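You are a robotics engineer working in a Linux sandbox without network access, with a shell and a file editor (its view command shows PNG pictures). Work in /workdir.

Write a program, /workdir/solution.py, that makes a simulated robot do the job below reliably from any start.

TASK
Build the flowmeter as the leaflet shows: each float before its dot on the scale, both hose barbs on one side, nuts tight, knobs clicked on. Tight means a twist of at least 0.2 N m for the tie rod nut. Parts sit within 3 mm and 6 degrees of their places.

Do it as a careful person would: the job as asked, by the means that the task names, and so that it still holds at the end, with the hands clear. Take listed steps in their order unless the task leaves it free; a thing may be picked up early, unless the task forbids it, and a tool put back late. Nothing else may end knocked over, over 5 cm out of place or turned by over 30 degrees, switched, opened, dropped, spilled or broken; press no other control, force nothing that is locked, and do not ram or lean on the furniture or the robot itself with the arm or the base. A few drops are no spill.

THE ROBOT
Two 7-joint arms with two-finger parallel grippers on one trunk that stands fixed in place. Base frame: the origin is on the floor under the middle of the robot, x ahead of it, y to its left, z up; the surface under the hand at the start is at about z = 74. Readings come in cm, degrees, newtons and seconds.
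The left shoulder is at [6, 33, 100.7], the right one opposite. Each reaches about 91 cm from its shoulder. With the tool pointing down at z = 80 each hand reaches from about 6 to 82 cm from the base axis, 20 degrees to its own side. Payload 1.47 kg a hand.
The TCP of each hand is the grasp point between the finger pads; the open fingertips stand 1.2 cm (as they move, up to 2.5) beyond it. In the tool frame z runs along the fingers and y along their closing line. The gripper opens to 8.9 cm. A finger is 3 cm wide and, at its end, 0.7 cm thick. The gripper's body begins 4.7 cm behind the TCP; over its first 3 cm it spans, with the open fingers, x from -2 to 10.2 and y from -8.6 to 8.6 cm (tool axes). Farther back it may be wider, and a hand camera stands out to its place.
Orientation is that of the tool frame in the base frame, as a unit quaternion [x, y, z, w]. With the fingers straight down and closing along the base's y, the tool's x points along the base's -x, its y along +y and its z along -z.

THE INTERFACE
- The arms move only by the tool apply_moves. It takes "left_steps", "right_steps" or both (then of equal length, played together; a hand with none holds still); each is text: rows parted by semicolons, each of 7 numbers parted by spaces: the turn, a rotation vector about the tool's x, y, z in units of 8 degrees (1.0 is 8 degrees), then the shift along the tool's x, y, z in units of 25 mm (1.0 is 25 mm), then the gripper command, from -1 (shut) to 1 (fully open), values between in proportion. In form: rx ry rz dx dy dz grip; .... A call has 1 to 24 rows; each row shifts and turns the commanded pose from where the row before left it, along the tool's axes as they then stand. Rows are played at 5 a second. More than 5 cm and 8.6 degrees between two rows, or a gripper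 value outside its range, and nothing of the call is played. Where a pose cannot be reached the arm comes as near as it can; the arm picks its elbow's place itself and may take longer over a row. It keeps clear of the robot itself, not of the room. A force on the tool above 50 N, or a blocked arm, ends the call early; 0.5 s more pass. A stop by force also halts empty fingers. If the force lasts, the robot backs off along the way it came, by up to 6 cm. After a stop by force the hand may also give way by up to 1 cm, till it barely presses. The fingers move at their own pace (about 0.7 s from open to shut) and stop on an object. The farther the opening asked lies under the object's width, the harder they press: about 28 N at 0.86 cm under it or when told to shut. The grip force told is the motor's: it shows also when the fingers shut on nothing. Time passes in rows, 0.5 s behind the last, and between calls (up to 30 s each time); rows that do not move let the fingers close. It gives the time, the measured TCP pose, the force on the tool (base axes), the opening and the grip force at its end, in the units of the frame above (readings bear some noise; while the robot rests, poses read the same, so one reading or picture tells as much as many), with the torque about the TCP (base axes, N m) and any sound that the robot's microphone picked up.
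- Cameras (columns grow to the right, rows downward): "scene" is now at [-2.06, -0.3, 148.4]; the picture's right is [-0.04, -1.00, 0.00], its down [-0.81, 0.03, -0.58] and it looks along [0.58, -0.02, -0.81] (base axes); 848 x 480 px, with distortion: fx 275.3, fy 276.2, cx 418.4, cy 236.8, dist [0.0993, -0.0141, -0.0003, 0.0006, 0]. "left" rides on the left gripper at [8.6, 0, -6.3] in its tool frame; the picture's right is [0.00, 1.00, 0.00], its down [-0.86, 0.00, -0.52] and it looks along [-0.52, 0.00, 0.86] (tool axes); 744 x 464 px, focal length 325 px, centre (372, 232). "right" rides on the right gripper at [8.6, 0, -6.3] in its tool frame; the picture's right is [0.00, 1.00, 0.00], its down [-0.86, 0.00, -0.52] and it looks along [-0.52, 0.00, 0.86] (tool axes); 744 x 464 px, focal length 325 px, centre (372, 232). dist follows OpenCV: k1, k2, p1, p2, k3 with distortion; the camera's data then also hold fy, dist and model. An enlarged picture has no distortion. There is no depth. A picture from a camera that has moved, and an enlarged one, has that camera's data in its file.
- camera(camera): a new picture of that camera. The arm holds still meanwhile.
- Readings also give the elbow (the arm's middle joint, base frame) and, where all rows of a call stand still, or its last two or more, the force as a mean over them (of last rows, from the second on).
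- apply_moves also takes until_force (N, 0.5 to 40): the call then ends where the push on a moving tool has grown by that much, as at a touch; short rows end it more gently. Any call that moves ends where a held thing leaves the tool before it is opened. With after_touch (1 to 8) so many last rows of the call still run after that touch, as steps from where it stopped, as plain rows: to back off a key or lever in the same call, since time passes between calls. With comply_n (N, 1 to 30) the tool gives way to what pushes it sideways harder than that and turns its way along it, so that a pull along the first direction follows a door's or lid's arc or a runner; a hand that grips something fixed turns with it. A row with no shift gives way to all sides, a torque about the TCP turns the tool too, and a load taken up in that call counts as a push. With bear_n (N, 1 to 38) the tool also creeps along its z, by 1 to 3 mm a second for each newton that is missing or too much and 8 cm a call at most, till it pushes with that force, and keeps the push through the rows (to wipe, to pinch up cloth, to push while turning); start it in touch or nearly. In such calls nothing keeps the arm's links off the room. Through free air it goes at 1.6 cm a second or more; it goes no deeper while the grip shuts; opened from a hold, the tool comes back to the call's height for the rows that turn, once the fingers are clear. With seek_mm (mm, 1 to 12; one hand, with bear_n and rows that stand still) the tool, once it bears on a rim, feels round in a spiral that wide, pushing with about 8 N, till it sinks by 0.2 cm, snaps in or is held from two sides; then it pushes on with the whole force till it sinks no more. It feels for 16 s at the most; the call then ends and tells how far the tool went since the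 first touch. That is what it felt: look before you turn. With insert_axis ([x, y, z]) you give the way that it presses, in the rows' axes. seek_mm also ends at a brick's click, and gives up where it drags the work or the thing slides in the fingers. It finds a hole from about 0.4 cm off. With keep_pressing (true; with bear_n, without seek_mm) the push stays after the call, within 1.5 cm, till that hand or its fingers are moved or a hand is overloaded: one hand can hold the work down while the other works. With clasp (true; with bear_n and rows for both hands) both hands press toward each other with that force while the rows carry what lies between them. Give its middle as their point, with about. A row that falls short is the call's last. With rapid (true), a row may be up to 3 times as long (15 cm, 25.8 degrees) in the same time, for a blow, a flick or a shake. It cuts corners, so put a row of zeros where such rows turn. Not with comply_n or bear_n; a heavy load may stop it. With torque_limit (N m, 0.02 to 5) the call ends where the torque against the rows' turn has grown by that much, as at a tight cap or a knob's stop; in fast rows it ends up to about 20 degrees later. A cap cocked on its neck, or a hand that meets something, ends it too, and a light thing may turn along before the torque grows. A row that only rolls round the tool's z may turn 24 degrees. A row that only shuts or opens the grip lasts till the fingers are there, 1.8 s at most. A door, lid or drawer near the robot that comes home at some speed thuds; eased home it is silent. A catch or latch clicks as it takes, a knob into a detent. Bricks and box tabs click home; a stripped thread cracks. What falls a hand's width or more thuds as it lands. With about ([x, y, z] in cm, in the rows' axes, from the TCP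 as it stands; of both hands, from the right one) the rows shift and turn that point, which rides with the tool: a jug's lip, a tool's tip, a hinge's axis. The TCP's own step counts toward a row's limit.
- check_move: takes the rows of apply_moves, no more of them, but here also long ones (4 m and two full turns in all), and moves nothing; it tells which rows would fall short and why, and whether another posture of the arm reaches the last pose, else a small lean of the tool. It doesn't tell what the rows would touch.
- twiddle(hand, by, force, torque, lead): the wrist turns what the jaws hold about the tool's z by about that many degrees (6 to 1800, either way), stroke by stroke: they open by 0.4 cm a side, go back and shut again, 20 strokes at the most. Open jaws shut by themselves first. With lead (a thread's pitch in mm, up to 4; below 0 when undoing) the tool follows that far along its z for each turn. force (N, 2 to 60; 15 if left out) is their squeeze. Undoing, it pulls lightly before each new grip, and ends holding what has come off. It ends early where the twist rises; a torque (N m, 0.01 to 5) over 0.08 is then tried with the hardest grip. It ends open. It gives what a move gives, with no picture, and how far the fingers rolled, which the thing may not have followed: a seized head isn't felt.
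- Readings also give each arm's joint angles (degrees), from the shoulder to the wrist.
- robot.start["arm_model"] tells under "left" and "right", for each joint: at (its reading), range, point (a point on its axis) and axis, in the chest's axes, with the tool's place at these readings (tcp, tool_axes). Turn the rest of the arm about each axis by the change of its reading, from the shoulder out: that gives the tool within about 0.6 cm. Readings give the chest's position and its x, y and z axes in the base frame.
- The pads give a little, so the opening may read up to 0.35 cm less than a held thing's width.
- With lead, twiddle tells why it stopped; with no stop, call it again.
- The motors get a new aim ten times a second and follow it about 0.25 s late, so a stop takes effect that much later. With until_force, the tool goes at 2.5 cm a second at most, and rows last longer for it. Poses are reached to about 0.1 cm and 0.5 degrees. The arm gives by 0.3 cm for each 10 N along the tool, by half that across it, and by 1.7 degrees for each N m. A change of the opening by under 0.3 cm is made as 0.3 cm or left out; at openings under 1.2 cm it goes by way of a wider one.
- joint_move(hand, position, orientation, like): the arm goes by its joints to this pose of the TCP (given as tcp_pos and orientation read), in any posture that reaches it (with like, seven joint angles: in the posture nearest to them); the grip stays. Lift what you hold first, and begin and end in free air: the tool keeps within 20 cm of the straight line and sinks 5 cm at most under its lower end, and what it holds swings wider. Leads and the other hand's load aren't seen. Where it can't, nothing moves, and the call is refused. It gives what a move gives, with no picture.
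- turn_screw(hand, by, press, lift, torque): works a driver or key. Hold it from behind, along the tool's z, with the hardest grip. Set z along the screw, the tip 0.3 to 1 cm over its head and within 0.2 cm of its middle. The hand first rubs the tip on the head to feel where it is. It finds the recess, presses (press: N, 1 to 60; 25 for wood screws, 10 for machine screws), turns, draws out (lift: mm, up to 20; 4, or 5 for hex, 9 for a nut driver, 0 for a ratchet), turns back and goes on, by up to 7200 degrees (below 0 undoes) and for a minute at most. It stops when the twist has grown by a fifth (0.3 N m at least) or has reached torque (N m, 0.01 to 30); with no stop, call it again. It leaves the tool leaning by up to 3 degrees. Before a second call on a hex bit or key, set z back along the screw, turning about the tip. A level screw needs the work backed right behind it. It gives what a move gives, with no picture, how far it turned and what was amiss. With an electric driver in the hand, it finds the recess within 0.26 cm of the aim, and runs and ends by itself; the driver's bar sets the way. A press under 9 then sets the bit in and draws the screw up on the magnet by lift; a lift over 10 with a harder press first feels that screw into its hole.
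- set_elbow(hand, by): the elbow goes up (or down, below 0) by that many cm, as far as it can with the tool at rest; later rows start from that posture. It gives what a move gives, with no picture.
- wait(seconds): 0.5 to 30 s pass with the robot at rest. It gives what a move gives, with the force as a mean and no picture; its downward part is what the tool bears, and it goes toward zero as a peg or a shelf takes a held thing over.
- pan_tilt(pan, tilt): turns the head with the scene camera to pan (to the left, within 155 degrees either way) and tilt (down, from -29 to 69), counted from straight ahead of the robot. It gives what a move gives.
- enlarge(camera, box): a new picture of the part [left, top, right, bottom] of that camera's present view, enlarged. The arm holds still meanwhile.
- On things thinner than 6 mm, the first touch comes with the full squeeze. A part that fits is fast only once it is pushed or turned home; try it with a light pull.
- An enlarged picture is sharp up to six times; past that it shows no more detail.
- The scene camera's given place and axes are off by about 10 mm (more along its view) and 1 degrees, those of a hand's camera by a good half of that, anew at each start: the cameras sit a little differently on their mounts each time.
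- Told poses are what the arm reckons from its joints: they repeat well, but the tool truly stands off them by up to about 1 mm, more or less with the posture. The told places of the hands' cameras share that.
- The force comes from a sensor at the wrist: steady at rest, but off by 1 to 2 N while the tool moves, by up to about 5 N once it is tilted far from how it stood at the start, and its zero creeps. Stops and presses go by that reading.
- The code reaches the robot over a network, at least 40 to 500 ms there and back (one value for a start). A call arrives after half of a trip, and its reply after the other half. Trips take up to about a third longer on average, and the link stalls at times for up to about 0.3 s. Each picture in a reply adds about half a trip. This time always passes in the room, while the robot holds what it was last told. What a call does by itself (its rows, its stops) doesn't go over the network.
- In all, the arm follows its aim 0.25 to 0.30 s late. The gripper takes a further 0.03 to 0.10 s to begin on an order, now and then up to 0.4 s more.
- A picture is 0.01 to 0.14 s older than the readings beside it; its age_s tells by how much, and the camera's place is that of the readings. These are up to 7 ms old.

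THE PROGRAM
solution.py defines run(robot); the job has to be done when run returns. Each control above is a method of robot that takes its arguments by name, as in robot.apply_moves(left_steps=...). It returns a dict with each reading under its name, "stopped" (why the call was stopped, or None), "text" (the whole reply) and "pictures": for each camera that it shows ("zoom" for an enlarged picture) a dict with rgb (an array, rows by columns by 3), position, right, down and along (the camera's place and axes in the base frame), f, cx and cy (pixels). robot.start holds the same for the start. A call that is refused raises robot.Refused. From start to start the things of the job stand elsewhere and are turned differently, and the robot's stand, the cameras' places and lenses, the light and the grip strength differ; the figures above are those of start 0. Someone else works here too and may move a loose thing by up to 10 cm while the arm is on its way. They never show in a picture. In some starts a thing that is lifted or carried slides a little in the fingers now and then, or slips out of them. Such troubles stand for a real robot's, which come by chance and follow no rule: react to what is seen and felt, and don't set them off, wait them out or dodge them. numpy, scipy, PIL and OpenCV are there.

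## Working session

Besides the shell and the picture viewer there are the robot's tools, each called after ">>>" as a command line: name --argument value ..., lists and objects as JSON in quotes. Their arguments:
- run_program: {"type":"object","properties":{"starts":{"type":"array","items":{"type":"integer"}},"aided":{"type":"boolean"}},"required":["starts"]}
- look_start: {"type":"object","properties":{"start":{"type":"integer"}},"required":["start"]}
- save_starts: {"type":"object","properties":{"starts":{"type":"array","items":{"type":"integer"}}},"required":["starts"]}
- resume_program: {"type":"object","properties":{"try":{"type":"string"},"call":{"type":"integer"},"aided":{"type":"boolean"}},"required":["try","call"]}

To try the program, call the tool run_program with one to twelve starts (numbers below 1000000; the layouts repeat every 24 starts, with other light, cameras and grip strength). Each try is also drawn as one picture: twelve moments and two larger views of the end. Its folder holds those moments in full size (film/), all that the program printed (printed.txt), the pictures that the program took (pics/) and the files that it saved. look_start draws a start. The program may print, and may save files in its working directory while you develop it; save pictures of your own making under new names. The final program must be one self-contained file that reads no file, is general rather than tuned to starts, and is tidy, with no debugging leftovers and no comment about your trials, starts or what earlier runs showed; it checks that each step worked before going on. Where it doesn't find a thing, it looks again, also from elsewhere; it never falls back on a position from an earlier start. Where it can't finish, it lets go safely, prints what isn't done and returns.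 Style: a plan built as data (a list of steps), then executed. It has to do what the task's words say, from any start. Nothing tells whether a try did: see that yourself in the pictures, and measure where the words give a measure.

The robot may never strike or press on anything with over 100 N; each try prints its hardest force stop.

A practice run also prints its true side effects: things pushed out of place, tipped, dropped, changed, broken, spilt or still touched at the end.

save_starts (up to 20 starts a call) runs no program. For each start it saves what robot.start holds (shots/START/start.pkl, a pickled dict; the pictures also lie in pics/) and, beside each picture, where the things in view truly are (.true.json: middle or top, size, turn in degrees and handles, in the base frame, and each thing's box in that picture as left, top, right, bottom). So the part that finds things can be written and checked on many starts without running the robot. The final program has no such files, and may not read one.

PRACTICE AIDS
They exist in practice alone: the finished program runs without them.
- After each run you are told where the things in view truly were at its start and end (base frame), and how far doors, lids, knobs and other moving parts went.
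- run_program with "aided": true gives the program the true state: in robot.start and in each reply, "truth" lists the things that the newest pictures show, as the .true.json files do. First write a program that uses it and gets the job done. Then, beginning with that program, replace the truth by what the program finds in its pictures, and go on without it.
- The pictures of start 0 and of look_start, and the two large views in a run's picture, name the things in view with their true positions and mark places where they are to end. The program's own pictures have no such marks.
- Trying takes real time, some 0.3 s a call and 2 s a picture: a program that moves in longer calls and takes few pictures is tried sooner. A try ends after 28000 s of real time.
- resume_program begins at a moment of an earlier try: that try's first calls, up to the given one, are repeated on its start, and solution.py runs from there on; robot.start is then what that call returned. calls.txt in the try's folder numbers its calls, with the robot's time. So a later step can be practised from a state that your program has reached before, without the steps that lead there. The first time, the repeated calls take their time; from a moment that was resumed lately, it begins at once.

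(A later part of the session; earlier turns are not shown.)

```bash
cd /workdir && cat src/03*.py src/04*.py
```

```text
# ---------------------------------------------------------------- pictures, and shapes fitted to them

class Picture:
    """The pixels of a picture and the maps made from them. white is the table's tint in that camera, if known."""

    def __init__(self, data, white=None):
        self.rgb = np.ascontiguousarray(data["rgb"], dtype=np.uint8)
        self.f, self.centre = float(data["f"]), np.array([data["cx"], data["cy"]], float)
        self.size = np.array(self.rgb.shape[1::-1])
        self.tone = cv2.GaussianBlur(np.log(self.rgb.astype(np.float32) + 20), (0, 0), 0.8)
        red, green, blue = cv2.split(np.log(cv2.GaussianBlur(self.rgb.astype(np.float32), (0, 0), 0.8) + 8))
        self.tint = cv2.merge([red - green, green - blue, (red + green + blue) / 3])
        self.table = self.table_tint(white)
        self.maps = {}

    def table_tint(self, known):
        """The table's redness, yellowness and brightness. It is the warmest of the common pale colours."""
        tints = cv2.blur(self.tint, (5, 5))[::4, ::4].reshape(-1, 3)
        if known is None:
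            bright = tints[tints[:, 2] > 4.2]
            options = grid(spaced(-0.06, 0.3, 0.01), spaced(0, 0.34, 0.01))
            shares = np.array([(np.abs(bright[:, :2] - option) < 0.02).all(1).mean() for option in options])
            best = options[np.argmax(np.minimum(shares, 0.05) ** 2 * np.exp(6 * options.sum(1)))]
            known = np.median(bright[(np.abs(bright[:, :2] - best) < 0.04).all(1)], axis=0)
        alike = (np.abs(tints - known) < (0.05, 0.06, 0.6)).all(1)
        return np.median(tints[alike], axis=0) if alike.mean() > 0.12 else known

    @cached_property
    def colours(self):
        """The colour of each pixel, as one of the flags TAN to GOLD."""
        redder, yellower, brighter = cv2.split(self.tint - self.table.astype(np.float32))
        rules = ((GREEN, (redder < -0.28) & (yellower > -0.2)), (BLUE, yellower < -0.45), (RED, redder > 0.55),
                 (GOLD, yellower > 0.25), (DARK, brighter < -0.85),
                 (TAN, (np.abs(redder) < 0.06) & (np.abs(yellower - 0.02) < 0.1) & (brighter < 0.3)),
                 (WHITE, brighter > 0.22))
        return np.select([rule for _, rule in rules], [colour for colour, _ in rules], GREY).astype(np.uint8)

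    def edge_maps(self, slack):
        """For eight directions: how well an edge within slack pixels runs that way."""
        if slack not in self.maps:
            dx, dy = (cv2.Sobel(self.tone, cv2.CV_32F, *order, scale=1 / 8) for order in ((1, 0), (0, 1)))
            xx, yy, xy = (cv2.GaussianBlur((a * b).sum(2), (0, 0), 1.0) for a, b in ((dx, dx), (dy, dy), (dx, dy)))
            disc = cv2.getStructuringElement(cv2.MORPH_ELLIPSE, (2 * slack + 1,) * 2)
            maps = []
            for angle in np.arange(8) * np.pi / 4:
                energy = np.maximum((xx - yy) * np.cos(angle) + 2 * xy * np.sin(angle) - 0.5 * (xx + yy), 0)
                strength = cv2.dilate(energy / (energy + 0.03 ** 2), disc)
                maps.append(cv2.GaussianBlur(strength, (0, 0), 0.6 * slack + 0.3))
            self.maps[slack] = (maps - 0.5 * np.mean(maps, axis=0)).astype(np.float16)
        return self.maps[slack]


class Camera:
    """A pinhole camera: its pose, focal length, centre and size."""

    def __init__(self, pose, f, centre, size):
        self.pose, self.f, self.centre, self.size = pose, f, centre, size
        self.eye = pose[:3, 3]

    def depth(self, points):
        return (points - self.eye) @ self.pose[:3, 2]

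    def project(self, points):
        seen = (points - self.eye) @ self.pose[:3, :3]
        return self.centre + self.f * seen[..., :2] / np.maximum(seen[..., 2:], 0.5)

    def at_height(self, pixels, height):
        across = (np.asarray(pixels, float) - self.centre) / self.f
        rays = np.concatenate([across, np.ones_like(across[..., :1])], -1) @ self.pose[:3, :3].T
        return self.eye + rays * (height - self.eye[2]) / np.minimum(rays[..., 2:], -1e-3)

    def inside(self, pixels, margin=0.0):
        return np.all((pixels >= margin) & (pixels <= self.size - 1 - margin), axis=-1)

    def scale(self, point):
        """Pixels to the cm at that point."""
        return self.f / np.maximum(self.depth(point), 1.0)

    def silhouette(self, placed, margin=0):
        """The pixels that these (shape, pose) pairs cover."""
        mask = np.zeros(self.size[::-1], np.uint8)
        for shape, pose in placed:
            for hull in shape.hulls:
                points = carry(pose, hull)
                if self.depth(points).min() > 0.6:
                    cv2.fillConvexPoly(mask, cv2.convexHull(np.round(self.project(points)).astype(np.int32)), 1)
        return cv2.dilate(mask, np.ones((2 * margin + 1,) * 2, np.uint8)) > 0

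    def lookup(self, image, points):
        """The image's value at each point, zero outside it."""
        pixels = np.round(self.project(points)).astype(int)
        inside = self.inside(pixels) & (self.depth(points) > 1)
        return image[pixels[..., 1] * inside, pixels[..., 0] * inside] * inside


class View(Camera):
    """A picture, where its camera stood, and the (shape, pose) pairs that may be in the way."""

    def __init__(self, picture, pose, screens=()):
        super().__init__(pose, picture.f, picture.centre, picture.size)
        self.picture, self.screens = picture, list(screens)

    def behind(self, screens):
        return View(self.picture, self.pose, self.screens + list(screens))

    @cached_property
    def colours(self):
        """The picture's colours, zero where a screen is."""
        return self.picture.colours * ~self.silhouette(self.screens, 4)

    def screened(self, points):
        hidden = np.zeros(len(points), bool)
        for shape, pose in self.screens:
            back, live = inverse(pose), np.flatnonzero(~hidden)
            hidden[live] = shape.hides(carry(back, points[live]), carry(back, self.eye))
        return hidden

    def outline(self, shape, pose, spacing=5.0, margin=2.0):
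        """The edge points that should show (in the shape's frame), their pixels and the edges' normals."""
        eye = carry(inverse(pose), self.eye)
        step = max(spacing / self.scale(carry(pose, shape.middle)), shape.radius / 100)
        points, directions, marked = shape.edges(eye, step)
        placed = carry(pose, points)
        pixels = self.project(placed)
        along = self.project(placed + 0.01 * directions @ pose[:3, :3].T) - pixels
        keep = np.flatnonzero(self.inside(pixels, margin) & (self.depth(placed) > 2)
                              & (np.linalg.norm(along, axis=1) > 0.002 * self.scale(placed)))
        keep = keep[~shape.hides(points[keep], eye, np.where(marked[keep], 0.45, 0.03))]
        keep = keep[~self.screened(placed[keep])]
        return points[keep], pixels[keep], unit(along[keep, ::-1] * (1, -1))

    def nearest_edges(self, pixels, normals, reach):
        """How far along each normal the likeliest edge lies, and how clear it is (0 to 1)."""
        if not len(pixels):
            return np.zeros(0), np.zeros(0)
        offsets = np.arange(-np.ceil(reach) - 2, np.ceil(reach) + 2.1, 0.5)
        beside = normals[:, None, None, ::-1] * (1, -1) * np.arange(-2, 3)[:, None]
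        places = pixels[:, None, None] + normals[:, None, None] * offsets[:, None, None] + beside
        profile = cv2.remap(self.picture.tone, places.reshape(len(pixels), -1, 2).astype(np.float32), None,
                            cv2.INTER_LINEAR, borderMode=cv2.BORDER_REPLICATE).reshape(len(pixels), -1, 5, 3).mean(2)
        slope = np.linalg.norm(profile[:, 2:] - profile[:, :-2], axis=2)
        before, here, after, offsets = slope[:, :-2], slope[:, 1:-1], slope[:, 2:], offsets[2:-2]
        clear = np.where((here >= before) & (here > after), np.clip((here - 0.012) / (here + 0.04), 0, 1), 0)
        best = np.argmax(clear * np.sqrt(here) * np.exp(-2 * (offsets / reach) ** 2), axis=1)
        pick = np.arange(len(pixels)), best
        bend = np.minimum(before[pick] - 2 * here[pick] + after[pick], -1e-9)
        return offsets[best] + np.clip(0.25 * (before[pick] - after[pick]) / bend, -0.5, 0.5), clear[pick]

    def support(self, shape, pose):
        """How many points of the shape's edges the picture shows in place, and how many were tested."""
        _, pixels, normals = self.outline(shape, pose)
        slack = 0.6 + 0.04 * self.scale(carry(pose, shape.middle))
        offset, clear = self.nearest_edges(pixels, normals, 2 * slack)
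        return (np.minimum(2.5 * clear, 1) * np.exp(-0.5 * (offset / slack) ** 4)).sum(), len(pixels)


def align(scene, spread, reaches, start=None):
    """Fits numbers to pictures. scene(numbers) lists (view, shape, pose); spread is their doubt about zero."""
    spread = np.asarray(spread, float)
    numbers = np.zeros(len(spread)) if start is None else np.array(start, float)
    for reach in reaches:
        matches = []
        for view, shape, pose in scene(numbers):
            points, pixels, normals = view.outline(shape, pose)
            offset, clear = view.nearest_edges(pixels, normals, reach)
            matches.append((points, normals, (pixels * normals).sum(1) + offset, clear))

        def misfit(numbers):
            return np.concatenate([(view.project(carry(pose, points)) * normals).sum(1) - found for
                                   (view, _, pose), (points, normals, found, _) in zip(scene(numbers), matches)])

        error, clear = misfit(numbers), np.concatenate([match[3] for match in matches])
        slopes = np.column_stack([(misfit(numbers + 1e-3 * step) - error) / 1e-3 for step in np.eye(len(spread))])
        change = np.zeros(len(spread))
        for width in np.linspace(0.6, 0.25, 6) * reach:
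            weighted = slopes.T * clear / (1 + ((error + slopes @ change) / width) ** 2) ** 2 / 4
            change = -np.linalg.solve(weighted @ slopes + np.diag(spread ** -2),
                                      weighted @ error + numbers / spread ** 2)
        numbers += change
    return numbers


def edge_scores(view, shape, pose, motions, slack):
    """How well the shape's edges meet the picture's after each of many small motions in its frame."""
    points, _, normals = view.outline(shape, pose, spacing=max(4, 1.5 * slack), margin=-20)
    if len(points) < 8:
        return np.zeros(len(motions))
    thin = len(points) // 250 + 1
    way = np.round(np.arctan2(normals[::thin, 1], normals[::thin, 0]) * 8 / np.pi).astype(int) % 8
    maps, scores = view.picture.edge_maps(slack), []
    for some in np.array_split(pose @ motions, len(motions) // 2000 + 1):
        moved = np.round(view.project(carry(some, points[::thin]))).astype(int)
        inside = view.inside(moved)
        scores.append((maps[way, moved[..., 1] * inside, moved[..., 0] * inside] * inside).sum(1, dtype=float))
    return np.concatenate(scores) * thin


@dataclass
class Fit:
    pose: np.ndarray
    support: float  # the share of the tested edge points that were found in place
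    tested: int


def judge(views, shape, pose):
    found, tested = np.sum([view.support(shape, pose) for view in views], axis=0)
    return Fit(pose, found / (tested + 3), int(tested))


def fit(views, shape, guess, doubt, play=(0,) * 6, pivot=None, tries=3):
    """The pose near the guess that the views show.

    doubt and play hold three shifts and three turns in the pivot's frame: the first are searched through, the second
    only adjusted at the end.
    """
    doubt, spread = np.asarray(doubt, float), np.maximum(doubt, play)
    free = np.flatnonzero(spread)
    inner = shift(*shape.middle) if pivot is None else inverse(guess) @ pivot
    lever = np.radians(0.7 * np.linalg.norm(shape.corners - inner[:3, 3], axis=1).max())
    pixels = max(view.scale(carry(guess, shape.middle)) for view in views) * np.repeat([1, lever], 3)
    slack = next(s for s in (2, 3, 4, 6, 9, 13, 20, 30, 50, 200) if np.prod(doubt * pixels // (1.5 * s) * 2 + 1) < 9000)
    twists = grid(*(np.linspace(-d, d, 2 * n + 1) * (n > 0) for d, n in
                    zip(doubt, (doubt * pixels // (1.5 * slack)).astype(int))))
    scores = sum(edge_scores(view, shape, guess, inner @ nudges(twists) @ inverse(inner), slack) for view in views)
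    scores *= 1 - 0.1 * ((twists[:, free] / spread[free]) ** 2).mean(1)
    reaches = [reach for reach in (22, 14, 9, 6, 4) if reach <= 2 * slack] + [3, 2.5, 2]

    def posed(numbers):
        return guess @ inner @ nudge(np.bincount(free, numbers, 6)) @ inverse(inner)

    fits, enough = [], 0.8 * scores.max()
    while not fits or len(fits) < tries and scores.max() > max(enough, 0):
        start = twists[np.argmax(scores)]
        scores[(np.abs(twists - start) * pixels).max(1) < 3.2 * slack] = -1
        numbers = align(lambda n: [(view, shape, posed(n)) for view in views], spread[free], reaches, start[free])
        fits.append(judge(views, shape, posed(numbers)))
    return max(fits, key=lambda found: found.support)


def calibrate(shots):
    """Where a hand's camera sits in the tool frame, from (picture, opening) pairs that show the fingers."""
    picture, opening = shots[0]
    rough = fit([View(picture, MOUNT)], fingers(opening), np.eye(4), (1.2, 1.2, 1.5, 0, 0, 0), pivot=MOUNT)
    start = np.append((inverse(rough.pose @ MOUNT) @ MOUNT)[:3, 3], np.zeros(3))
    numbers = align(lambda n: [(View(picture, MOUNT @ nudge(n)), fingers(opening), np.eye(4))
                               for picture, opening in shots], (0.7, 0.7, 1, 1, 1, 1), (9, 6, 4, 3, 3, 2, 2), start)
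    mount = MOUNT @ nudge(numbers)
    return mount, judge([View(shots[-1][0], mount)], fingers(shots[-1][1]), np.eye(4)).support


# ---------------------------------------------------------------- finding things

CELL = 0.75
GROUND_SHAPE = (220, 320)
GROUND = grid(CELL * np.arange(GROUND_SHAPE[0]) - 35, CELL * np.arange(GROUND_SHAPE[1]) - 120, [TABLE])
FLAT_DOUBT = np.array([1.0, 1.0, 0, 0, 0, 3.0])


def placed(things):
    return [(thing.kind.shape, thing.pose) for thing in things]


def likely_poses(views, kind, cells, count):
    """Poses on the given cells of the ground at which the colours best suit a large thing."""
    headings = np.arange(0, 360 / len(kind.headings), 6)
    scores = np.ones((len(headings), len(cells)))
    for points, colours in kind.patches:
        heights, layer = np.unique(points[:, 2], return_inverse=True)
        seen = np.array([[view.lookup(view.colours, GROUND + height * Z) for height in heights] for view in views])
        shares = ((((seen & colours) > 0).sum(0) + 0.12) / ((seen > 0).sum(0) + 0.3)).astype(np.float32)
        for score, heading in zip(scores, headings):
            steps = np.round(carry(turn(Z, heading), points) / CELL).astype(int)
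            offsets = layer * len(GROUND) + steps[:, 0] * GROUND_SHAPE[1] + steps[:, 1]
            score *= np.take(shares, cells + offsets[:, None], mode="clip").mean(0)
    poses = []
    for _ in range(count):
        way, cell = np.unravel_index(np.argmax(scores), scores.shape)
        poses.append(flat(*GROUND[cells[cell]], headings[way]))
        near = np.linalg.norm(GROUND[cells] - GROUND[cells[cell]], axis=1) < 2.5
        scores[np.ix_(np.abs(wrap(headings - headings[way])) < 20, near)] = 0
    return poses


def showing(views, kind, pose):
    """In how many of the views, in shares, a thing shows the colour that tells which way round it stands."""
    points, colours = kind.tell
    return sum(((view.lookup(view.picture.colours, carry(pose, points)) & colours) > 0).mean() for view in views)


def without_glare(colours):
    """The colours, with the white patches that shine on brass counted as gold."""
    count, labels = cv2.connectedComponents((colours == WHITE).astype(np.uint8))
    grown = cv2.dilate(labels.astype(np.float32), np.ones((9, 9))).astype(int)
    ring = (grown > 0) & (labels == 0)
    golden = np.bincount(grown[ring], colours[ring] == GOLD, count) / (np.bincount(grown[ring], minlength=count) + 1)
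    return np.where(golden[labels] > 0.3, GOLD, colours).astype(np.uint8)


def blobs(view):
    """The small round parts that stand out from the table, each as (thing standing upright, pixels of its hull)."""
    found, colours = [], without_glare(view.colours)
    disc = cv2.getStructuringElement(cv2.MORPH_ELLIPSE, (3, 3))
    grain = int(max(1, 0.12 * view.scale(view.at_height(view.size / 2, TABLE))))
    for colour in (GREEN, BLUE, RED, GOLD, NEUTRAL):
        mask = cv2.morphologyEx(((colours & colour) > 0).astype(np.uint8), cv2.MORPH_OPEN, disc, iterations=grain)
        for contour in cv2.findContours(mask, cv2.RETR_EXTERNAL, cv2.CHAIN_APPROX_SIMPLE)[0]:
            hull = cv2.convexHull(contour)
            moments = cv2.moments(hull)
            if moments["m00"] < 10:
                continue
            pixel = np.array([moments["m10"], moments["m01"]]) / moments["m00"]
            inner = colours[cv2.fillConvexPoly(np.zeros_like(mask), hull, 1) > 0]
            hue = colour if colour != NEUTRAL else WHITE if (inner == WHITE).mean() > 0.15 else DARK
            things = [Thing(kind, frame(view.at_height(pixel, TABLE + kind.shape.middle[2]) - kind.shape.middle))
                      for kind in SMALL if kind.colour == hue]
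            area = moments["m00"] + cv2.arcLength(hull, True) / 2
            misfits = [np.log(area / cv2.contourArea(cv2.convexHull(view.project(
                carry(thing.pose, thing.kind.shape.hulls[0])).astype(np.float32)))) for thing in things]
            best = int(np.argmin(np.abs(misfits)))
            thing, scale = things[best], view.scale(things[best].middle)
            if not -0.9 < misfits[best] < 0.9 or scale < 3.5:
                continue
            rim = np.vstack([segment(a, b, 2)[0] for a, b in zip(hull[:, 0], np.roll(hull[:, 0], 1, 0))])
            ring = view.at_height(rim + unit(rim - pixel) * (2 + 0.6 * scale), TABLE)
            if (view.lookup(view.colours, ring) == TAN).mean() > 0.55:
                found.append((thing, hull))
                blank = pixel + (hull[:, 0] - pixel) * 1.2 + unit(hull[:, 0] - pixel) * 2
                cv2.fillConvexPoly(colours, np.round(blank).astype(np.int32), 0)
    return found


def resting(kind, stance, x, y, heading=0.0):
    """The pose of a round part that stands (0), lies (90) or stands on its head (180) with its middle over x, y."""
    height = kind.shape.high[0] if stance == 90 else kind.shape.middle[2]
    return flat(x, y, TABLE + height, heading) @ turn(Y, stance) @ frame(-kind.shape.middle)


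def stance_of(pose):
    return 90 * round(angle_between(pose[:3, 2], Z) / 90)


def examine(view, thing, hull):
    """Which part a blob in a close view is, and how it rests. Gives (kind, fit), or None."""
    blob = cv2.fillConvexPoly(np.zeros(view.size[::-1], np.uint8), hull, 1) > 0
    pixel, results = view.project(thing.middle), []

    def overlap(kind, pose):
        covered = view.silhouette([(kind.shape, pose)])
        return (covered & blob).sum() / (covered | blob).sum()

    for kind in (kind for kind in SMALL if kind.colour == thing.kind.colour):
        for stance, odds in ((0, 0.03), (180, 0.0), (90, -0.03)):
            spot = view.at_height(pixel, carry(resting(kind, stance, 0, 0), kind.shape.middle)[2])[:2]
            guesses = [resting(kind, stance, *spot, heading) for heading in range(0, 360 if stance == 90 else 1, 20)]
            guess = max(guesses, key=lambda pose: overlap(kind, pose))
            if overlap(kind, guess) < 0.35:
                continue
            pivot = frame(carry(guess, kind.shape.middle))
            for flip in (0, 180) if stance == 90 else (0,):
                start = pivot @ turn(Z, flip) @ inverse(pivot) @ guess
                found = fit([view], kind.shape, start, (0.6, 0.6, 0, 0, 0, 16 * (stance == 90)),
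                            (0, 0, 0.08, 0, 0, 0), pivot, tries=2)
                results.append((found.support + 0.4 * overlap(kind, found.pose) + odds, kind, found))
    _, kind, found = max(results, key=lambda result: result[0], default=(0, None, None))
    return (kind, found) if found and found.support > 0.4 else None


class Bench:
    """What is known of the table and of the things on it."""

    def __init__(self):
        self.things = []
        self.bare = np.zeros(len(GROUND), bool)
        self.rim = np.array([[0, 0, 1e3]])
        self.dots = {}  # for each column, the float that the scale's dot asks for

    def one(self, kind):
        return next((thing for thing in self.things if thing.kind is kind), None)

    def loose(self, kind):
        return [thing for thing in self.things if thing.kind is kind and not thing.seat
                and not any(other.lost for other in (thing, thing.on) if other)]

    def riders(self, thing):
        return [other for other in self.things if other.on is thing]

    def whole(self, thing):
        """The shape of a thing together with all that stands on it."""
        return thing.kind.shape.joined([(rider.kind.shape, inverse(thing.pose) @ rider.pose)
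                                        for rider in self.riders(thing)])

    def move(self, thing, pose):
        for rider in self.riders(thing):
            rider.pose = pose @ inverse(thing.pose) @ rider.pose
        thing.pose, thing.lost = pose, False

    def inland(self, points):
        """How far inside the table's rim each point lies."""
        return -(points[..., :2] @ self.rim[:, :2].T + self.rim[:, 2]).max(-1)

    def cloud(self, without=()):
        return np.vstack([np.zeros((0, 3))] + [carry(thing.pose, thing.kind.shape.cloud)
                                               for thing in self.things if thing not in without])

    def update(self, views):
        """Takes in wide views of the table as it is now."""
        for view in views:
            self.bare |= (view.lookup(view.colours, GROUND) == TAN) & (view.scale(GROUND) > 3.5)
        solid = cv2.morphologyEx(self.bare.reshape(GROUND_SHAPE).astype(np.uint8), cv2.MORPH_OPEN, np.ones((4, 4)))
        _, labels, stats, _ = cv2.connectedComponentsWithStats(solid)
        if len(stats) < 2:
            return
        self.rim = ConvexHull(GROUND[labels.ravel() == 1 + np.argmax(stats[1:, cv2.CC_STAT_AREA]), :2]).equations
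        for kind in LARGE:
            self.locate(kind, views)
        for view in views:
            self.note_small(view)
        if self.loose(SCALE) and not self.dots:
            self.read_scale(self.one(SCALE), views)

    def read_scale(self, scale, views):
        seen = np.array([view.lookup(view.picture.colours, carry(scale.pose, DOTS + offset))
                         for view in views for offset in grid((-0.3, 0, 0.3), [0], (-0.3, 0, 0.3))])
        votes = np.array([(seen == kind.colour).sum(0) for kind in FLOATS])
        if votes.max(0).min() >= 4 and len(set(votes.argmax(0))) == len(FLOATS):
            self.dots = {x: FLOATS[index] for x, index in zip(COLUMNS, votes.argmax(0))}

    def locate(self, kind, views):
        """Confirms a large thing where it was, or else searches for it."""
        known = self.one(kind)
        if known and known.seat:
            return
        others = [thing for thing in self.things if not thing.kind.colour and not thing.lost
                  and known not in (thing, thing.on or thing)]
        views = [view.behind(placed(others)) for view in views]
        shape = self.whole(known) if known else kind.shape.joined([(held.shape, pose) for held, pose in kind.holds])
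        if known and not known.lost:
            found = fit(views, shape, known.pose, FLAT_DOUBT / 2, tries=1)
            if found.support > 0.5 and found.tested > 150:
                self.move(known, found.pose)
            if found.support > 0.4 or found.tested < 150:
                return
            known.lost = True
        fits = []
        for guess in likely_poses(views, kind, np.flatnonzero(self.inland(GROUND) > -3), 3):
            rough = fit(views, shape, guess, 1.5 * FLAT_DOUBT, tries=2)
            fits += [fit(views, shape, rough.pose @ turn(Z, heading), FLAT_DOUBT / 2, tries=1)
                     for heading in kind.headings[1:] if not kind.tell] + [rough]
            if max(found.support for found in fits) > 0.7:
                break
        found = max(fits, key=lambda found: found.support * min(1, found.tested / 150))
        lead = showing(views, kind, found.pose) - showing(views, kind, found.pose @ turn(Z, 180)) if kind.tell else 1
        log("locate", kind.name, *fits, round(lead, 2))  # DEV
        if found.support < 0.5 or found.tested < 150 or abs(lead) < 0.45:
            return
        pose = found.pose @ turn(Z, 180 * (lead < 0))
        if known:
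            self.move(known, pose)
        else:
            thing = Thing(kind, pose)
            self.things += [thing] + [Thing(held, pose @ place, thing) for held, place in kind.holds]

    def note_small(self, view):
        """Forgets the small parts whose places the view shows bare, and notes those that it shows. Gives its blobs."""
        view = view.behind(placed(thing for thing in self.things if not thing.kind.colour and not thing.lost))
        found = [(thing, hull) for thing, hull in blobs(view) if self.inland(thing.middle) > 0.5]
        for thing in [thing for thing in self.things if thing.kind.colour and not thing.on]:
            core = thing.middle + grid((-0.3, 0, 0.3), (-0.3, 0, 0.3), [0])
            if (view.lookup(view.colours, core) == TAN).all() and view.scale(thing.middle) > 3.5:
                self.things.remove(thing)
        noted = []
        for thing, hull in found:
            same = [other for other in self.things if other.kind.colour and not other.on
                    and np.linalg.norm(other.middle - thing.middle) < 1.6]
            if not (same and same[0].kind.colour == thing.kind.colour
                    and np.linalg.norm(same[0].middle - thing.middle) < 0.6):
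                self.things = [other for other in self.things if other not in same] + [thing]
                same = [thing]
            noted.append((same[0], hull))
        return noted
```

```bash
cd /workdir; cat dev/t3.py; cat tmp/d2.py; cat dev/fake.py; cat dev/common.py; cat dev/show.py; cat dev/ed.py
```

```text
exec(open('/workdir/dev/fake.py').read())
def drag(B,arms,P):
    base=B.one(BASE); out=[]
    for _ in range(14):
        r0=P.remoteness(base.pose); c=P.course(base)
        if not c: break
        if c.in_the_way:
            th=c.in_the_way[0]; p=P.clearing(th,base.middle,c.ground)
            if not p: out.append('NOCLEAR '+th.kind.name); break
            th.pose=p.place@p.hold; out.append('clear %s'%th.kind.name.split()[-1]); continue
        B.move(base,base.pose@tow(c.rod,c.bearing,c.length)); out.append('tow %d %s%.0f (%.0f->%.0f)'%(c.length,c.arm.side[0],lean_of(c.grip),r0,P.remoteness(base.pose)))
    return out
nodrag='nodrag' in sys.argv; lim=0 if 'all' in sys.argv else 4
for n in [int(a) for a in sys.argv[1:] if a.isdigit()]:
    B,arms=layout(n); P=Planner(B,arms); base=B.one(BASE); t0=time.time(); out=[] if nodrag else drag(B,arms,P)
    for step in PLAN:
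        s=step.seat
        if not s: continue
        if not s.kind: s=replace(s,kind=FLOATS[COLUMNS.index(s.place[0])])
        g=seat_goal(s,base.pose); c=B.loose(s.kind)
        if not c: out.append(s.kind.name[:4]+':missing'); B.things.append(Thing(s.kind,base.pose@shift(*s.place),base,s)); continue
        ps=[p for p in(P.transfer(t,g) for t in c) if p]; tag=''
        if ps: p=min(ps,key=lambda p:p.cost); th=p.thing
        else:
            th=c[0]; p=None
            for k in range(3):
                t=time.time(); d=P.detour(th,g)
                if not d: break
                tag+='[%s %.0f/%.0f %.1f %.0fs]'%(d.arm.side[0],lean_of(d.pick),lean_of(d.place),d.cost,time.time()-t); th.pose=shift(z=-.7*(not d.goal.firm))@d.place@d.hold; p=P.transfer(th,g)
                if p: break
        rt=''
        if p:
            a=p.arm; a.aim=shift(z=LOOK_HEIGHT)@p.pick; a.posture=a.chain.solve(a.aim)[0][0]; a.load=Thing(s.kind,p.hold)
            try: r=plan_route(P.space(th),a,shift(z=g.hover)@p.place,s.kind.width)
            except Setback: rt='NOROUTE'
            a.load=None
        if not p or tag or rt or p.cost>lim: out.append(step.name.replace('float stop','stop')+':'+tag+('%s %.0f/%.0f %.1f %s'%(p.arm.side[0],lean_of(p.pick),lean_of(p.place),p.cost,rt) if p else 'FAIL'))
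        th.pose=base.pose@shift(*s.place); th.on=base; th.seat=s
    print(n,'%.0fs'%(time.time()-t0),' | '.join(out),flush=True)
import sys; sys.argv=['x']
exec(open('/workdir/dev/t3.py').read())
def fill(B,base,upto):
    for st in PLAN[2:upto]:
        s=st.seat; k=s.kind or FLOATS[0]; B.things.append(Thing(k,base.pose@shift(*s.place),base,s))
def why(P,th,g):
    site=Site.of_thing(th); end=Site.of_goal(g,th.kind); sp=P.space(th)
    for c,h,b,e in grips(th,g):
      for arm in P.arms:
        po,co=site.rate(arm,b,()); qo,ce=end.rate(arm,e,())
        if np.isfinite(co).any() and np.isfinite(ce).any():
            i=np.argmin(co); j=np.argmin(ce)
            print(arm.side,h[:3,3],'lean',lean_of(b[i]).round(),lean_of(e[j]).round(),'cost %.1f %.1f'%(co[i],ce[j]),'gap %.2f %.2f'%(sp.at_work(b[i],site.opening),sp.at_work(e[j],end.opening)),'arm %.1f %.1f'%(sp.arm_gap(arm.chain,po[i]),sp.arm_gap(arm.chain,qo[j])))
B,arms=layout(21); P=Planner(B,arms); base=B.one(BASE); B.move(base,flat(60.548,-4.768,74,106.03)); B.things=[t for t in B.things if t.kind is not BLOCK and not t.kind.colour]; fill(B,base,15)
why(P,B.one(SCALE),seat_goal(PLAN[15].seat,base.pose))
B,arms=layout(0); P=Planner(B,arms); base=B.one(BASE); fill(B,base,8); th=B.one(FLOATS[0]); g=seat_goal(replace(PLAN[8].seat,kind=FLOATS[0]),base.pose)
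why(P,th,g)
print(th.pose[:3,3],base.pose[:3,3]); 
for h in list(P.halts(th,90,base.middle))[:3]: 
    print(h.poses[0][:3,3],len(h.poses),_fmt(P.transfer(th,h)))
save('m',[plot(B,arms)],1,600)
exec(open('/workdir/dev/common.py').read())
KINDS={k.name:k for k in SMALL+LARGE}
class FakeArm:
    def __init__(s,S,h):
        s.side=h; s.chain=Chain(S['arm_model'][h],frame(S['chest position'],np.array(S['chest axes']).T)); s.posture=np.array([0,10,0,100,0,80,0.]); s.aim=s.chain.forward(s.posture[None])[0][0]; s.parked=True; s.load=None
def layout(n):
    L,rim=pickle.load(open('/workdir/tmp/benches.pkl','rb'))[n]; B=Bench(); B.rim=rim; B.bare=B.inland(GROUND)>0
    for name,p in L:
        k=KINDS[name]; t=Thing(k,p)
        if k.colour and any(o.kind.colour and np.linalg.norm(o.middle-t.middle)<2 for o in B.things): continue
        B.things+=[t]+[Thing(h,p@q,t) for h,q in k.holds]
    S=shot(n); return B,[FakeArm(S,h) for h in('left','right')]
def plot(B,arms,extra=(),title=''):
    s=4; im=np.full((100*s,150*s,3),255,np.uint8); P=lambda p:np.round(np.stack([(75-p[...,1])*s,(90-p[...,0])*s],-1)).astype(np.int32)
    for u in P(GROUND[B.inland(GROUND)>0]): cv2.circle(im,tuple(map(int,u)),2,(235,225,200),-1)
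    for a in arms:
        for r in(62,66): cv2.circle(im,tuple(map(int,P(a.chain.shoulder))),r*s,(200,200,255),1)
        cv2.circle(im,tuple(map(int,P(a.chain.shoulder))),10*s,(100,100,100),1)
    for t in B.things:
        col=tuple(map(int,PAL[t.kind.colour])) if t.kind.colour not in(0,WHITE) else (120,120,120)
        for h in t.kind.shape.hulls: cv2.polylines(im,[cv2.convexHull(P(carry(t.pose,h)))],True,col,1,cv2.LINE_AA)
    for sh,p,col in extra:
        for h in sh.hulls: cv2.polylines(im,[cv2.convexHull(P(carry(p,h)))],True,col,1,cv2.LINE_AA)
    cv2.putText(im,title,(5,40),0,.7,(0,0,0),1); return im
import sys,pickle,glob,json,time,os
sys.path.insert(0,'/workdir')
from mont import mont
for f in sorted(glob.glob('/workdir/src/[0-9]*.py')):
    exec(compile(open(f).read(),f,'exec'))
exec(compile(open('/workdir/dev/hooks.py').read(),'/workdir/dev/hooks.py','exec')); RESUME=FIRST=LAST=None; SKIP=[]
np.set_printoptions(precision=3,suppress=True,linewidth=160)
def draw(view,items,col=(255,0,255),im=None):
    im=view.picture.rgb.copy() if im is None else im
    for shape,pose in items:
        _,px,n=view.outline(shape,pose,spacing=4)
        for u in px: cv2.circle(im,(int(round(u[0]*16)),int(round(u[1]*16))),10,col,-1,cv2.LINE_AA,4)
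    return im
PAL=np.zeros((256,3),np.uint8)
for c,v in ((TAN,(190,160,120)),(GREY,(120,120,130)),(DARK,(30,30,30)),(WHITE,(255,255,255)),(GREEN,(0,200,0)),(BLUE,(0,60,255)),(RED,(255,0,0)),(GOLD,(255,220,0))): PAL[c]=v
PAL[0]=(120,0,120)
def toolpose(st,h): return frame(st[h+'_tcp_pos'],Rotation.from_quat(st[h+'_orientation']).as_matrix())
def shot(n): return pickle.load(open(f'/workdir/shots/{n}/start.pkl','rb'))
def truth(n):
    t=json.load(open(f'/workdir/shots/{n}/pics/000_scene.true.json')); return t['things'] if isinstance(t,dict) else t
def geofit(items,G,x,sp,fixed=(),reaches=(8,6,4,3,3,2.5,2,2),gs=.15):
    """items(x) -> [(view, shapefn, pose)]"""
    keys=[k for k in G if k not in fixed]; nx=len(x); x=np.array(x,float)
    from scipy.spatial import cKDTree
    for reach in reaches:
        M=[]
        for v,sf,p in items(x):
            s=sf(G);eye=carry(inverse(p),v.eye); step=max(5/v.scale(carry(p,s.middle)),s.radius/100)
            pts,px,n=v.outline(s,p); off,cl=v.nearest_edges(px,n,reach)
            idx=cKDTree(s.edges(eye,step)[0]).query(pts)[1]
            M.append((eye,step,idx,n,(px*n).sum(1)+off,cl,pts))
        def res(x,g=None):
            return np.concatenate([(v.project(carry(p,pts if g is None else sf(g).edges(e,st)[0][idx]))*n).sum(1)-fo for (v,sf,p),(e,st,idx,n,fo,cl,pts) in zip(items(x),M)])
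        r=res(x); J=np.column_stack([(res(x+1e-4*e)-r)/1e-4 for e in np.eye(nx)]+[(res(x,{**G,k:G[k]+1e-7})-r)/1e-7 for k in keys]); cl=np.concatenate([m[5] for m in M]); d=np.zeros(J.shape[1])
        P=np.r_[np.array(sp,float)**-2,np.ones(len(keys))/gs**2]
        for _ in range(8):
            W=J.T*cl/(1+((r+J@d)/(.3*reach))**2)**2/4; d=-np.linalg.solve(W@J+np.diag(P),W@r+P*np.r_[x,np.zeros(len(keys))])
        x=x+d[:nx]; G={**G,**{k:G[k]+e for k,e in zip(keys,d[nx:])}}
    print({k:round(float(v),3) for k,v in G.items()},'med',np.median(abs(r)))
    return G,x
class Run:
    def __init__(s,pre):
        s.dir=sorted(glob.glob('/workdir/runs/'+pre+'*/rec.pkl'))[0][:-8]; s.r=pickle.load(open(s.dir+'/rec.pkl','rb')); s.calls=s.r['calls']; s.states=s.r['states']
        files=[f for f in sorted(glob.glob(s.dir+'/pics/*.png')) if not os.path.basename(f).startswith('000_')]
        s.files={}; k=0
        for i,c in enumerate(s.calls,1):
            if c['control'] in('camera','enlarge'): s.files[i]=files[k] if k<len(files) else None; k+=1
    def last(s,i,key):
        for c in s.calls[:i][::-1]:
            if key in c['reply']: return c['reply'][key]
        return s.r['start'][key]
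    def data(s,i):
        c=s.calls[i-1]; p=dict(list(c['reply']['pictures'].values())[0]); p['rgb']=cv2.imread(s.files[i])[...,::-1]
        if int(p['rgb'].astype(np.int64).sum())!=p['sum']: print('picture differs',i,s.files[i])
        return p
    def tool(s,i,side): return frame(s.last(i,side+'_tcp_pos'),Rotation.from_quat(s.last(i,side+'_orientation')).as_matrix())
    def view(s,i):
        side=s.calls[i-1]['kw']['camera']; a=s.states['end']['arms'][side=='right']; tool=s.tool(i,side)
        v=View(Picture(s.data(i),a['table']),tool@a['mount'],[(fingers(round(s.last(i,side+'_width'),2)),tool)]); v.tool=tool; return v
    def bench(s,name='end'):
        class B: pass
        b=B(); b.bench=Bench(); b.arms=[]; _load(b,s.states[name]); return b.bench
def save(name,ims,cols=2,w=744): mont([np.ascontiguousarray(i) for i in ims],f'/workdir/tmp/{name}.png',cols,w)
import sys,pickle,glob,numpy as np
np.set_printoptions(precision=2,suppress=True,linewidth=200)
from scipy.spatial.transform import Rotation
r=pickle.load(open(glob.glob('/workdir/runs/'+sys.argv[1]+'*/rec.pkl')[0],'rb')); side=sys.argv[2]; a,b=int(sys.argv[3]),int(sys.argv[4])
for i in range(a,b+1):
    c=r['calls'][i-1]; p=c['reply']; kw={k:(v if 'steps' not in k else '%d rows'%(v.count(';')+1)) for k,v in c['kw'].items()}
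    aim=c['aims'][side=='right']
    if side+'_tcp_pos' not in p: print(i,c['control']); continue
    R=Rotation.from_quat(p[side+'_orientation']).as_matrix()
    print(i,'%.1f'%p['time_s'],c['control'],kw,'pos',np.array(p[side+'_tcp_pos']),'err',np.array(p[side+'_tcp_pos'])-aim[:3,3],Rotation.from_matrix(R@aim[:3,:3].T).as_rotvec(degrees=True),'F',p[side+'_force'],p.get(side+'_mean force',''),'M',p[side+'_moment'],'w',p[side+'_width'],p[side+'_gripper_force'],p['stopped'] or '',[l for l in p['text'].split('\n') if l and not l.startswith(('left','right','time_s','chest','head pan'))] if len(sys.argv)>5 else '')
def sub(f,a,b,n=1):
    f='/workdir/src/'+[x for x in __import__('os').listdir('/workdir/src') if x.startswith(f)][0] if len(f)==2 else f
    s=open(f).read(); assert s.count(a)>=1,(f,a); assert n==0 or s.count(a)==1,('many',f,a); open(f,'w').write(s.replace(a,b))
```

```bash
cd /workdir && time python tmp/d2.py 2>&1 | tail -60
```

```text
right [-8.635  0.     7.175] lean 45.0 45.0 cost 6.8 5.6 gap 0.98 -0.41 arm 13.5 13.5
right [-8.352  0.     7.458] lean 45.0 45.0 cost 6.8 5.7 gap 0.99 -0.30 arm 13.5 13.5
right [-8.069  0.     7.741] lean 45.0 45.0 cost 6.8 5.7 gap 0.97 -0.30 arm 13.5 13.5
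right [-7.786  0.     8.024] lean 45.0 45.0 cost 6.8 5.7 gap 0.97 -0.30 arm 13.5 13.5
right [-6.231  0.     9.579] lean 45.0 45.0 cost 6.9 6.0 gap 1.05 -1.74 arm 13.5 13.5
right [-5.948  0.     9.862] lean 45.0 45.0 cost 6.9 6.1 gap 1.03 -1.81 arm 13.5 13.5
right [-5.665  0.    10.145] lean 45.0 45.0 cost 6.9 6.1 gap 1.12 -1.74 arm 13.5 13.5
right [-5.382  0.    10.428] lean 45.0 45.0 cost 7.0 6.2 gap 1.17 -1.45 arm 13.5 13.5
right [8.918 0.    6.892] lean 45.0 45.0 cost 6.7 5.5 gap 0.97 -0.49 arm 13.5 13.5
right [8.635 0.    7.175] lean 45.0 45.0 cost 6.7 5.5 gap 0.98 -0.41 arm 13.5 13.5
right [8.352 0.    7.458] lean 45.0 45.0 cost 6.7 5.5 gap 0.99 -0.30 arm 13.5 13.5
right [8.069 0.    7.741] lean 45.0 45.0 cost 6.7 5.6 gap 0.97 -0.30 arm 13.5 13.5
right [7.786 0.    8.024] lean 45.0 45.0 cost 6.7 5.6 gap 0.97 -0.30 arm 13.5 13.5
right [ 6.231 -0.     9.579] lean 45.0 45.0 cost 6.8 5.8 gap 1.05 -1.74 arm 13.5 13.5
right [ 5.948 -0.     9.862] lean 45.0 45.0 cost 6.8 5.9 gap 1.03 -1.81 arm 13.5 13.5
right [ 5.665 -0.    10.145] lean 45.0 45.0 cost 6.9 6.0 gap 1.12 -1.74 arm 13.5 13.5
right [ 5.382 -0.    10.428] lean 45.0 45.0 cost 6.9 6.0 gap 1.17 -1.45 arm 13.5 13.5
right [8.141 0.    7.989] lean 38.0 38.0 cost 6.1 4.0 gap 1.29 -0.27 arm 13.5 13.5
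right [7.824 0.    8.233] lean 38.0 38.0 cost 6.1 4.0 gap 1.30 -0.28 arm 13.5 13.5
right [7.506 0.    8.476] lean 38.0 38.0 cost 6.1 4.0 gap 1.31 -0.30 arm 13.5 13.5
right [7.189 0.    8.72 ] lean 38.0 38.0 cost 6.1 4.1 gap 1.29 -0.30 arm 13.5 13.5
right [6.872 0.    8.963] lean 38.0 38.0 cost 6.1 4.1 gap 1.29 -0.30 arm 13.5 13.5
right [ 5.126 -0.    10.303] lean 38.0 38.0 cost 6.2 4.3 gap 1.31 -0.77 arm 13.5 13.5
right [ 4.809 -0.    10.546] lean 38.0 38.0 cost 6.2 4.3 gap 1.30 -1.09 arm 13.5 13.5
right [ 4.492 -0.    10.79 ] lean 38.0 38.0 cost 6.2 4.3 gap 1.29 -1.23 arm 13.5 13.5
right [ 4.174 -0.    11.033] lean 38.0 38.0 cost 6.2 4.4 gap 1.30 -1.25 arm 13.5 13.5
right [ 3.857 -0.    11.277] lean 38.0 38.0 cost 6.2 4.4 gap 1.31 -1.02 arm 13.5 13.5
right [7.302 0.    8.92 ] lean 30.0 30.0 cost 5.7 2.8 gap 1.49 -0.05 arm 13.5 13.5
right [6.956 0.    9.12 ] lean 30.0 30.0 cost 5.7 2.8 gap 1.47 -0.17 arm 13.5 13.5
right [6.609 0.    9.32 ] lean 30.0 30.0 cost 5.7 2.9 gap 1.47 -0.17 arm 13.5 13.5
right [6.263 0.    9.52 ] lean 30.0 30.0 cost 5.7 2.9 gap 1.49 -0.30 arm 13.5 13.5
right [5.917 0.    9.72 ] lean 30.0 30.0 cost 5.7 2.9 gap 1.47 -0.30 arm 13.5 13.5
right [ 4.011 -0.    10.82 ] lean 30.0 30.0 cost 5.7 3.0 gap 1.47 -0.05 arm 13.5 13.5
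right [ 3.665 -0.    11.02 ] lean 30.0 30.0 cost 5.7 3.0 gap 1.47 -0.17 arm 13.5 13.5
right [ 3.319 -0.    11.22 ] lean 30.0 30.0 cost 5.7 3.0 gap 1.49 -0.46 arm 13.5 13.5
right [ 2.972 -0.    11.42 ] lean 30.0 30.0 cost 5.7 3.0 gap 1.47 -0.73 arm 13.5 13.5
right [ 2.626 -0.    11.62 ] lean 30.0 30.0 cost 5.7 3.1 gap 1.47 -0.74 arm 13.5 13.5
right [5.917 0.    9.911] lean 23.0 23.0 cost 5.4 2.0 gap 1.67 0.09 arm 13.5 13.5
right [ 5.548  0.    10.064] lean 23.0 23.0 cost 5.4 2.0 gap 1.67 -0.17 arm 13.5 13.5
right [ 5.178  0.    10.217] lean 23.0 23.0 cost 5.4 2.0 gap 1.66 -0.19 arm 13.5 13.5
right [ 4.808  0.    10.37 ] lean 23.0 23.0 cost 5.4 2.0 gap 1.66 -0.30 arm 13.5 13.5
right [ 2.776 -0.    11.212] lean 23.0 23.0 cost 5.3 2.0 gap 1.68 -0.12 arm 13.5 13.5
right [ 2.406 -0.    11.365] lean 23.0 23.0 cost 5.3 2.0 gap 1.66 0.09 arm 13.5 13.5
right [ 2.037 -0.    11.518] lean 23.0 23.0 cost 5.3 2.0 gap 1.66 -0.17 arm 13.5 13.5
right [ 1.667 -0.    11.671] lean 23.0 23.0 cost 5.3 2.0 gap 1.67 -0.19 arm 13.5 13.5
right [ 1.298 -0.    11.824] lean 23.0 23.0 cost 5.3 2.1 gap 1.66 -0.30 arm 13.5 13.5
right [ 0.35  -0.    11.736] lean 16.0 15.0 cost 5.2 1.4 gap 1.83 -0.17 arm 13.5 13.5
right [-0.037 -0.    11.839] lean 16.0 15.0 cost 5.2 1.4 gap 1.83 -0.27 arm 13.5 13.5
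left [0.127 0.    3.656] lean 45.0 45.0 cost 3.9 5.3 gap 0.03 0.38 arm 13.5 13.5
right [0.127 0.    3.656] lean 45.0 45.0 cost 3.2 5.2 gap 0.03 -0.58 arm 13.5 13.5
left [-0.456  0.     3.64 ] lean 60.0 30.0 cost 5.2 2.9 gap -0.12 0.38 arm 9.2 13.5
right [-0.456  0.     3.64 ] lean 60.0 30.0 cost 4.9 2.8 gap -0.12 -0.17 arm 13.5 13.5
left [0.481 0.    3.597] lean 60.0 30.0 cost 4.9 2.6 gap -4.25 0.02 arm 9.2 13.5
right [0.481 0.    3.597] lean 60.0 30.0 cost 4.5 2.7 gap -4.25 0.36 arm 13.5 13.5
left [-0.127  0.     3.656] lean 45.0 45.0 cost 3.7 5.0 gap -0.90 0.02 arm 13.5 13.5
right [-0.127  0.     3.656] lean 45.0 45.0 cost 3.0 5.3 gap -0.90 0.36 arm 13.5 13.5
[41.997 15.423 74.6  ] [53.47  -3.495 74.   ]
[ 44.15 -12.75  74.59] 10 None
[ 37.4  -15.75  74.59] 16 None
[46.55  10.297 74.59 ] 14 None
real	0m5.020s
user	0m5.567s
sys	0m0.052s
```

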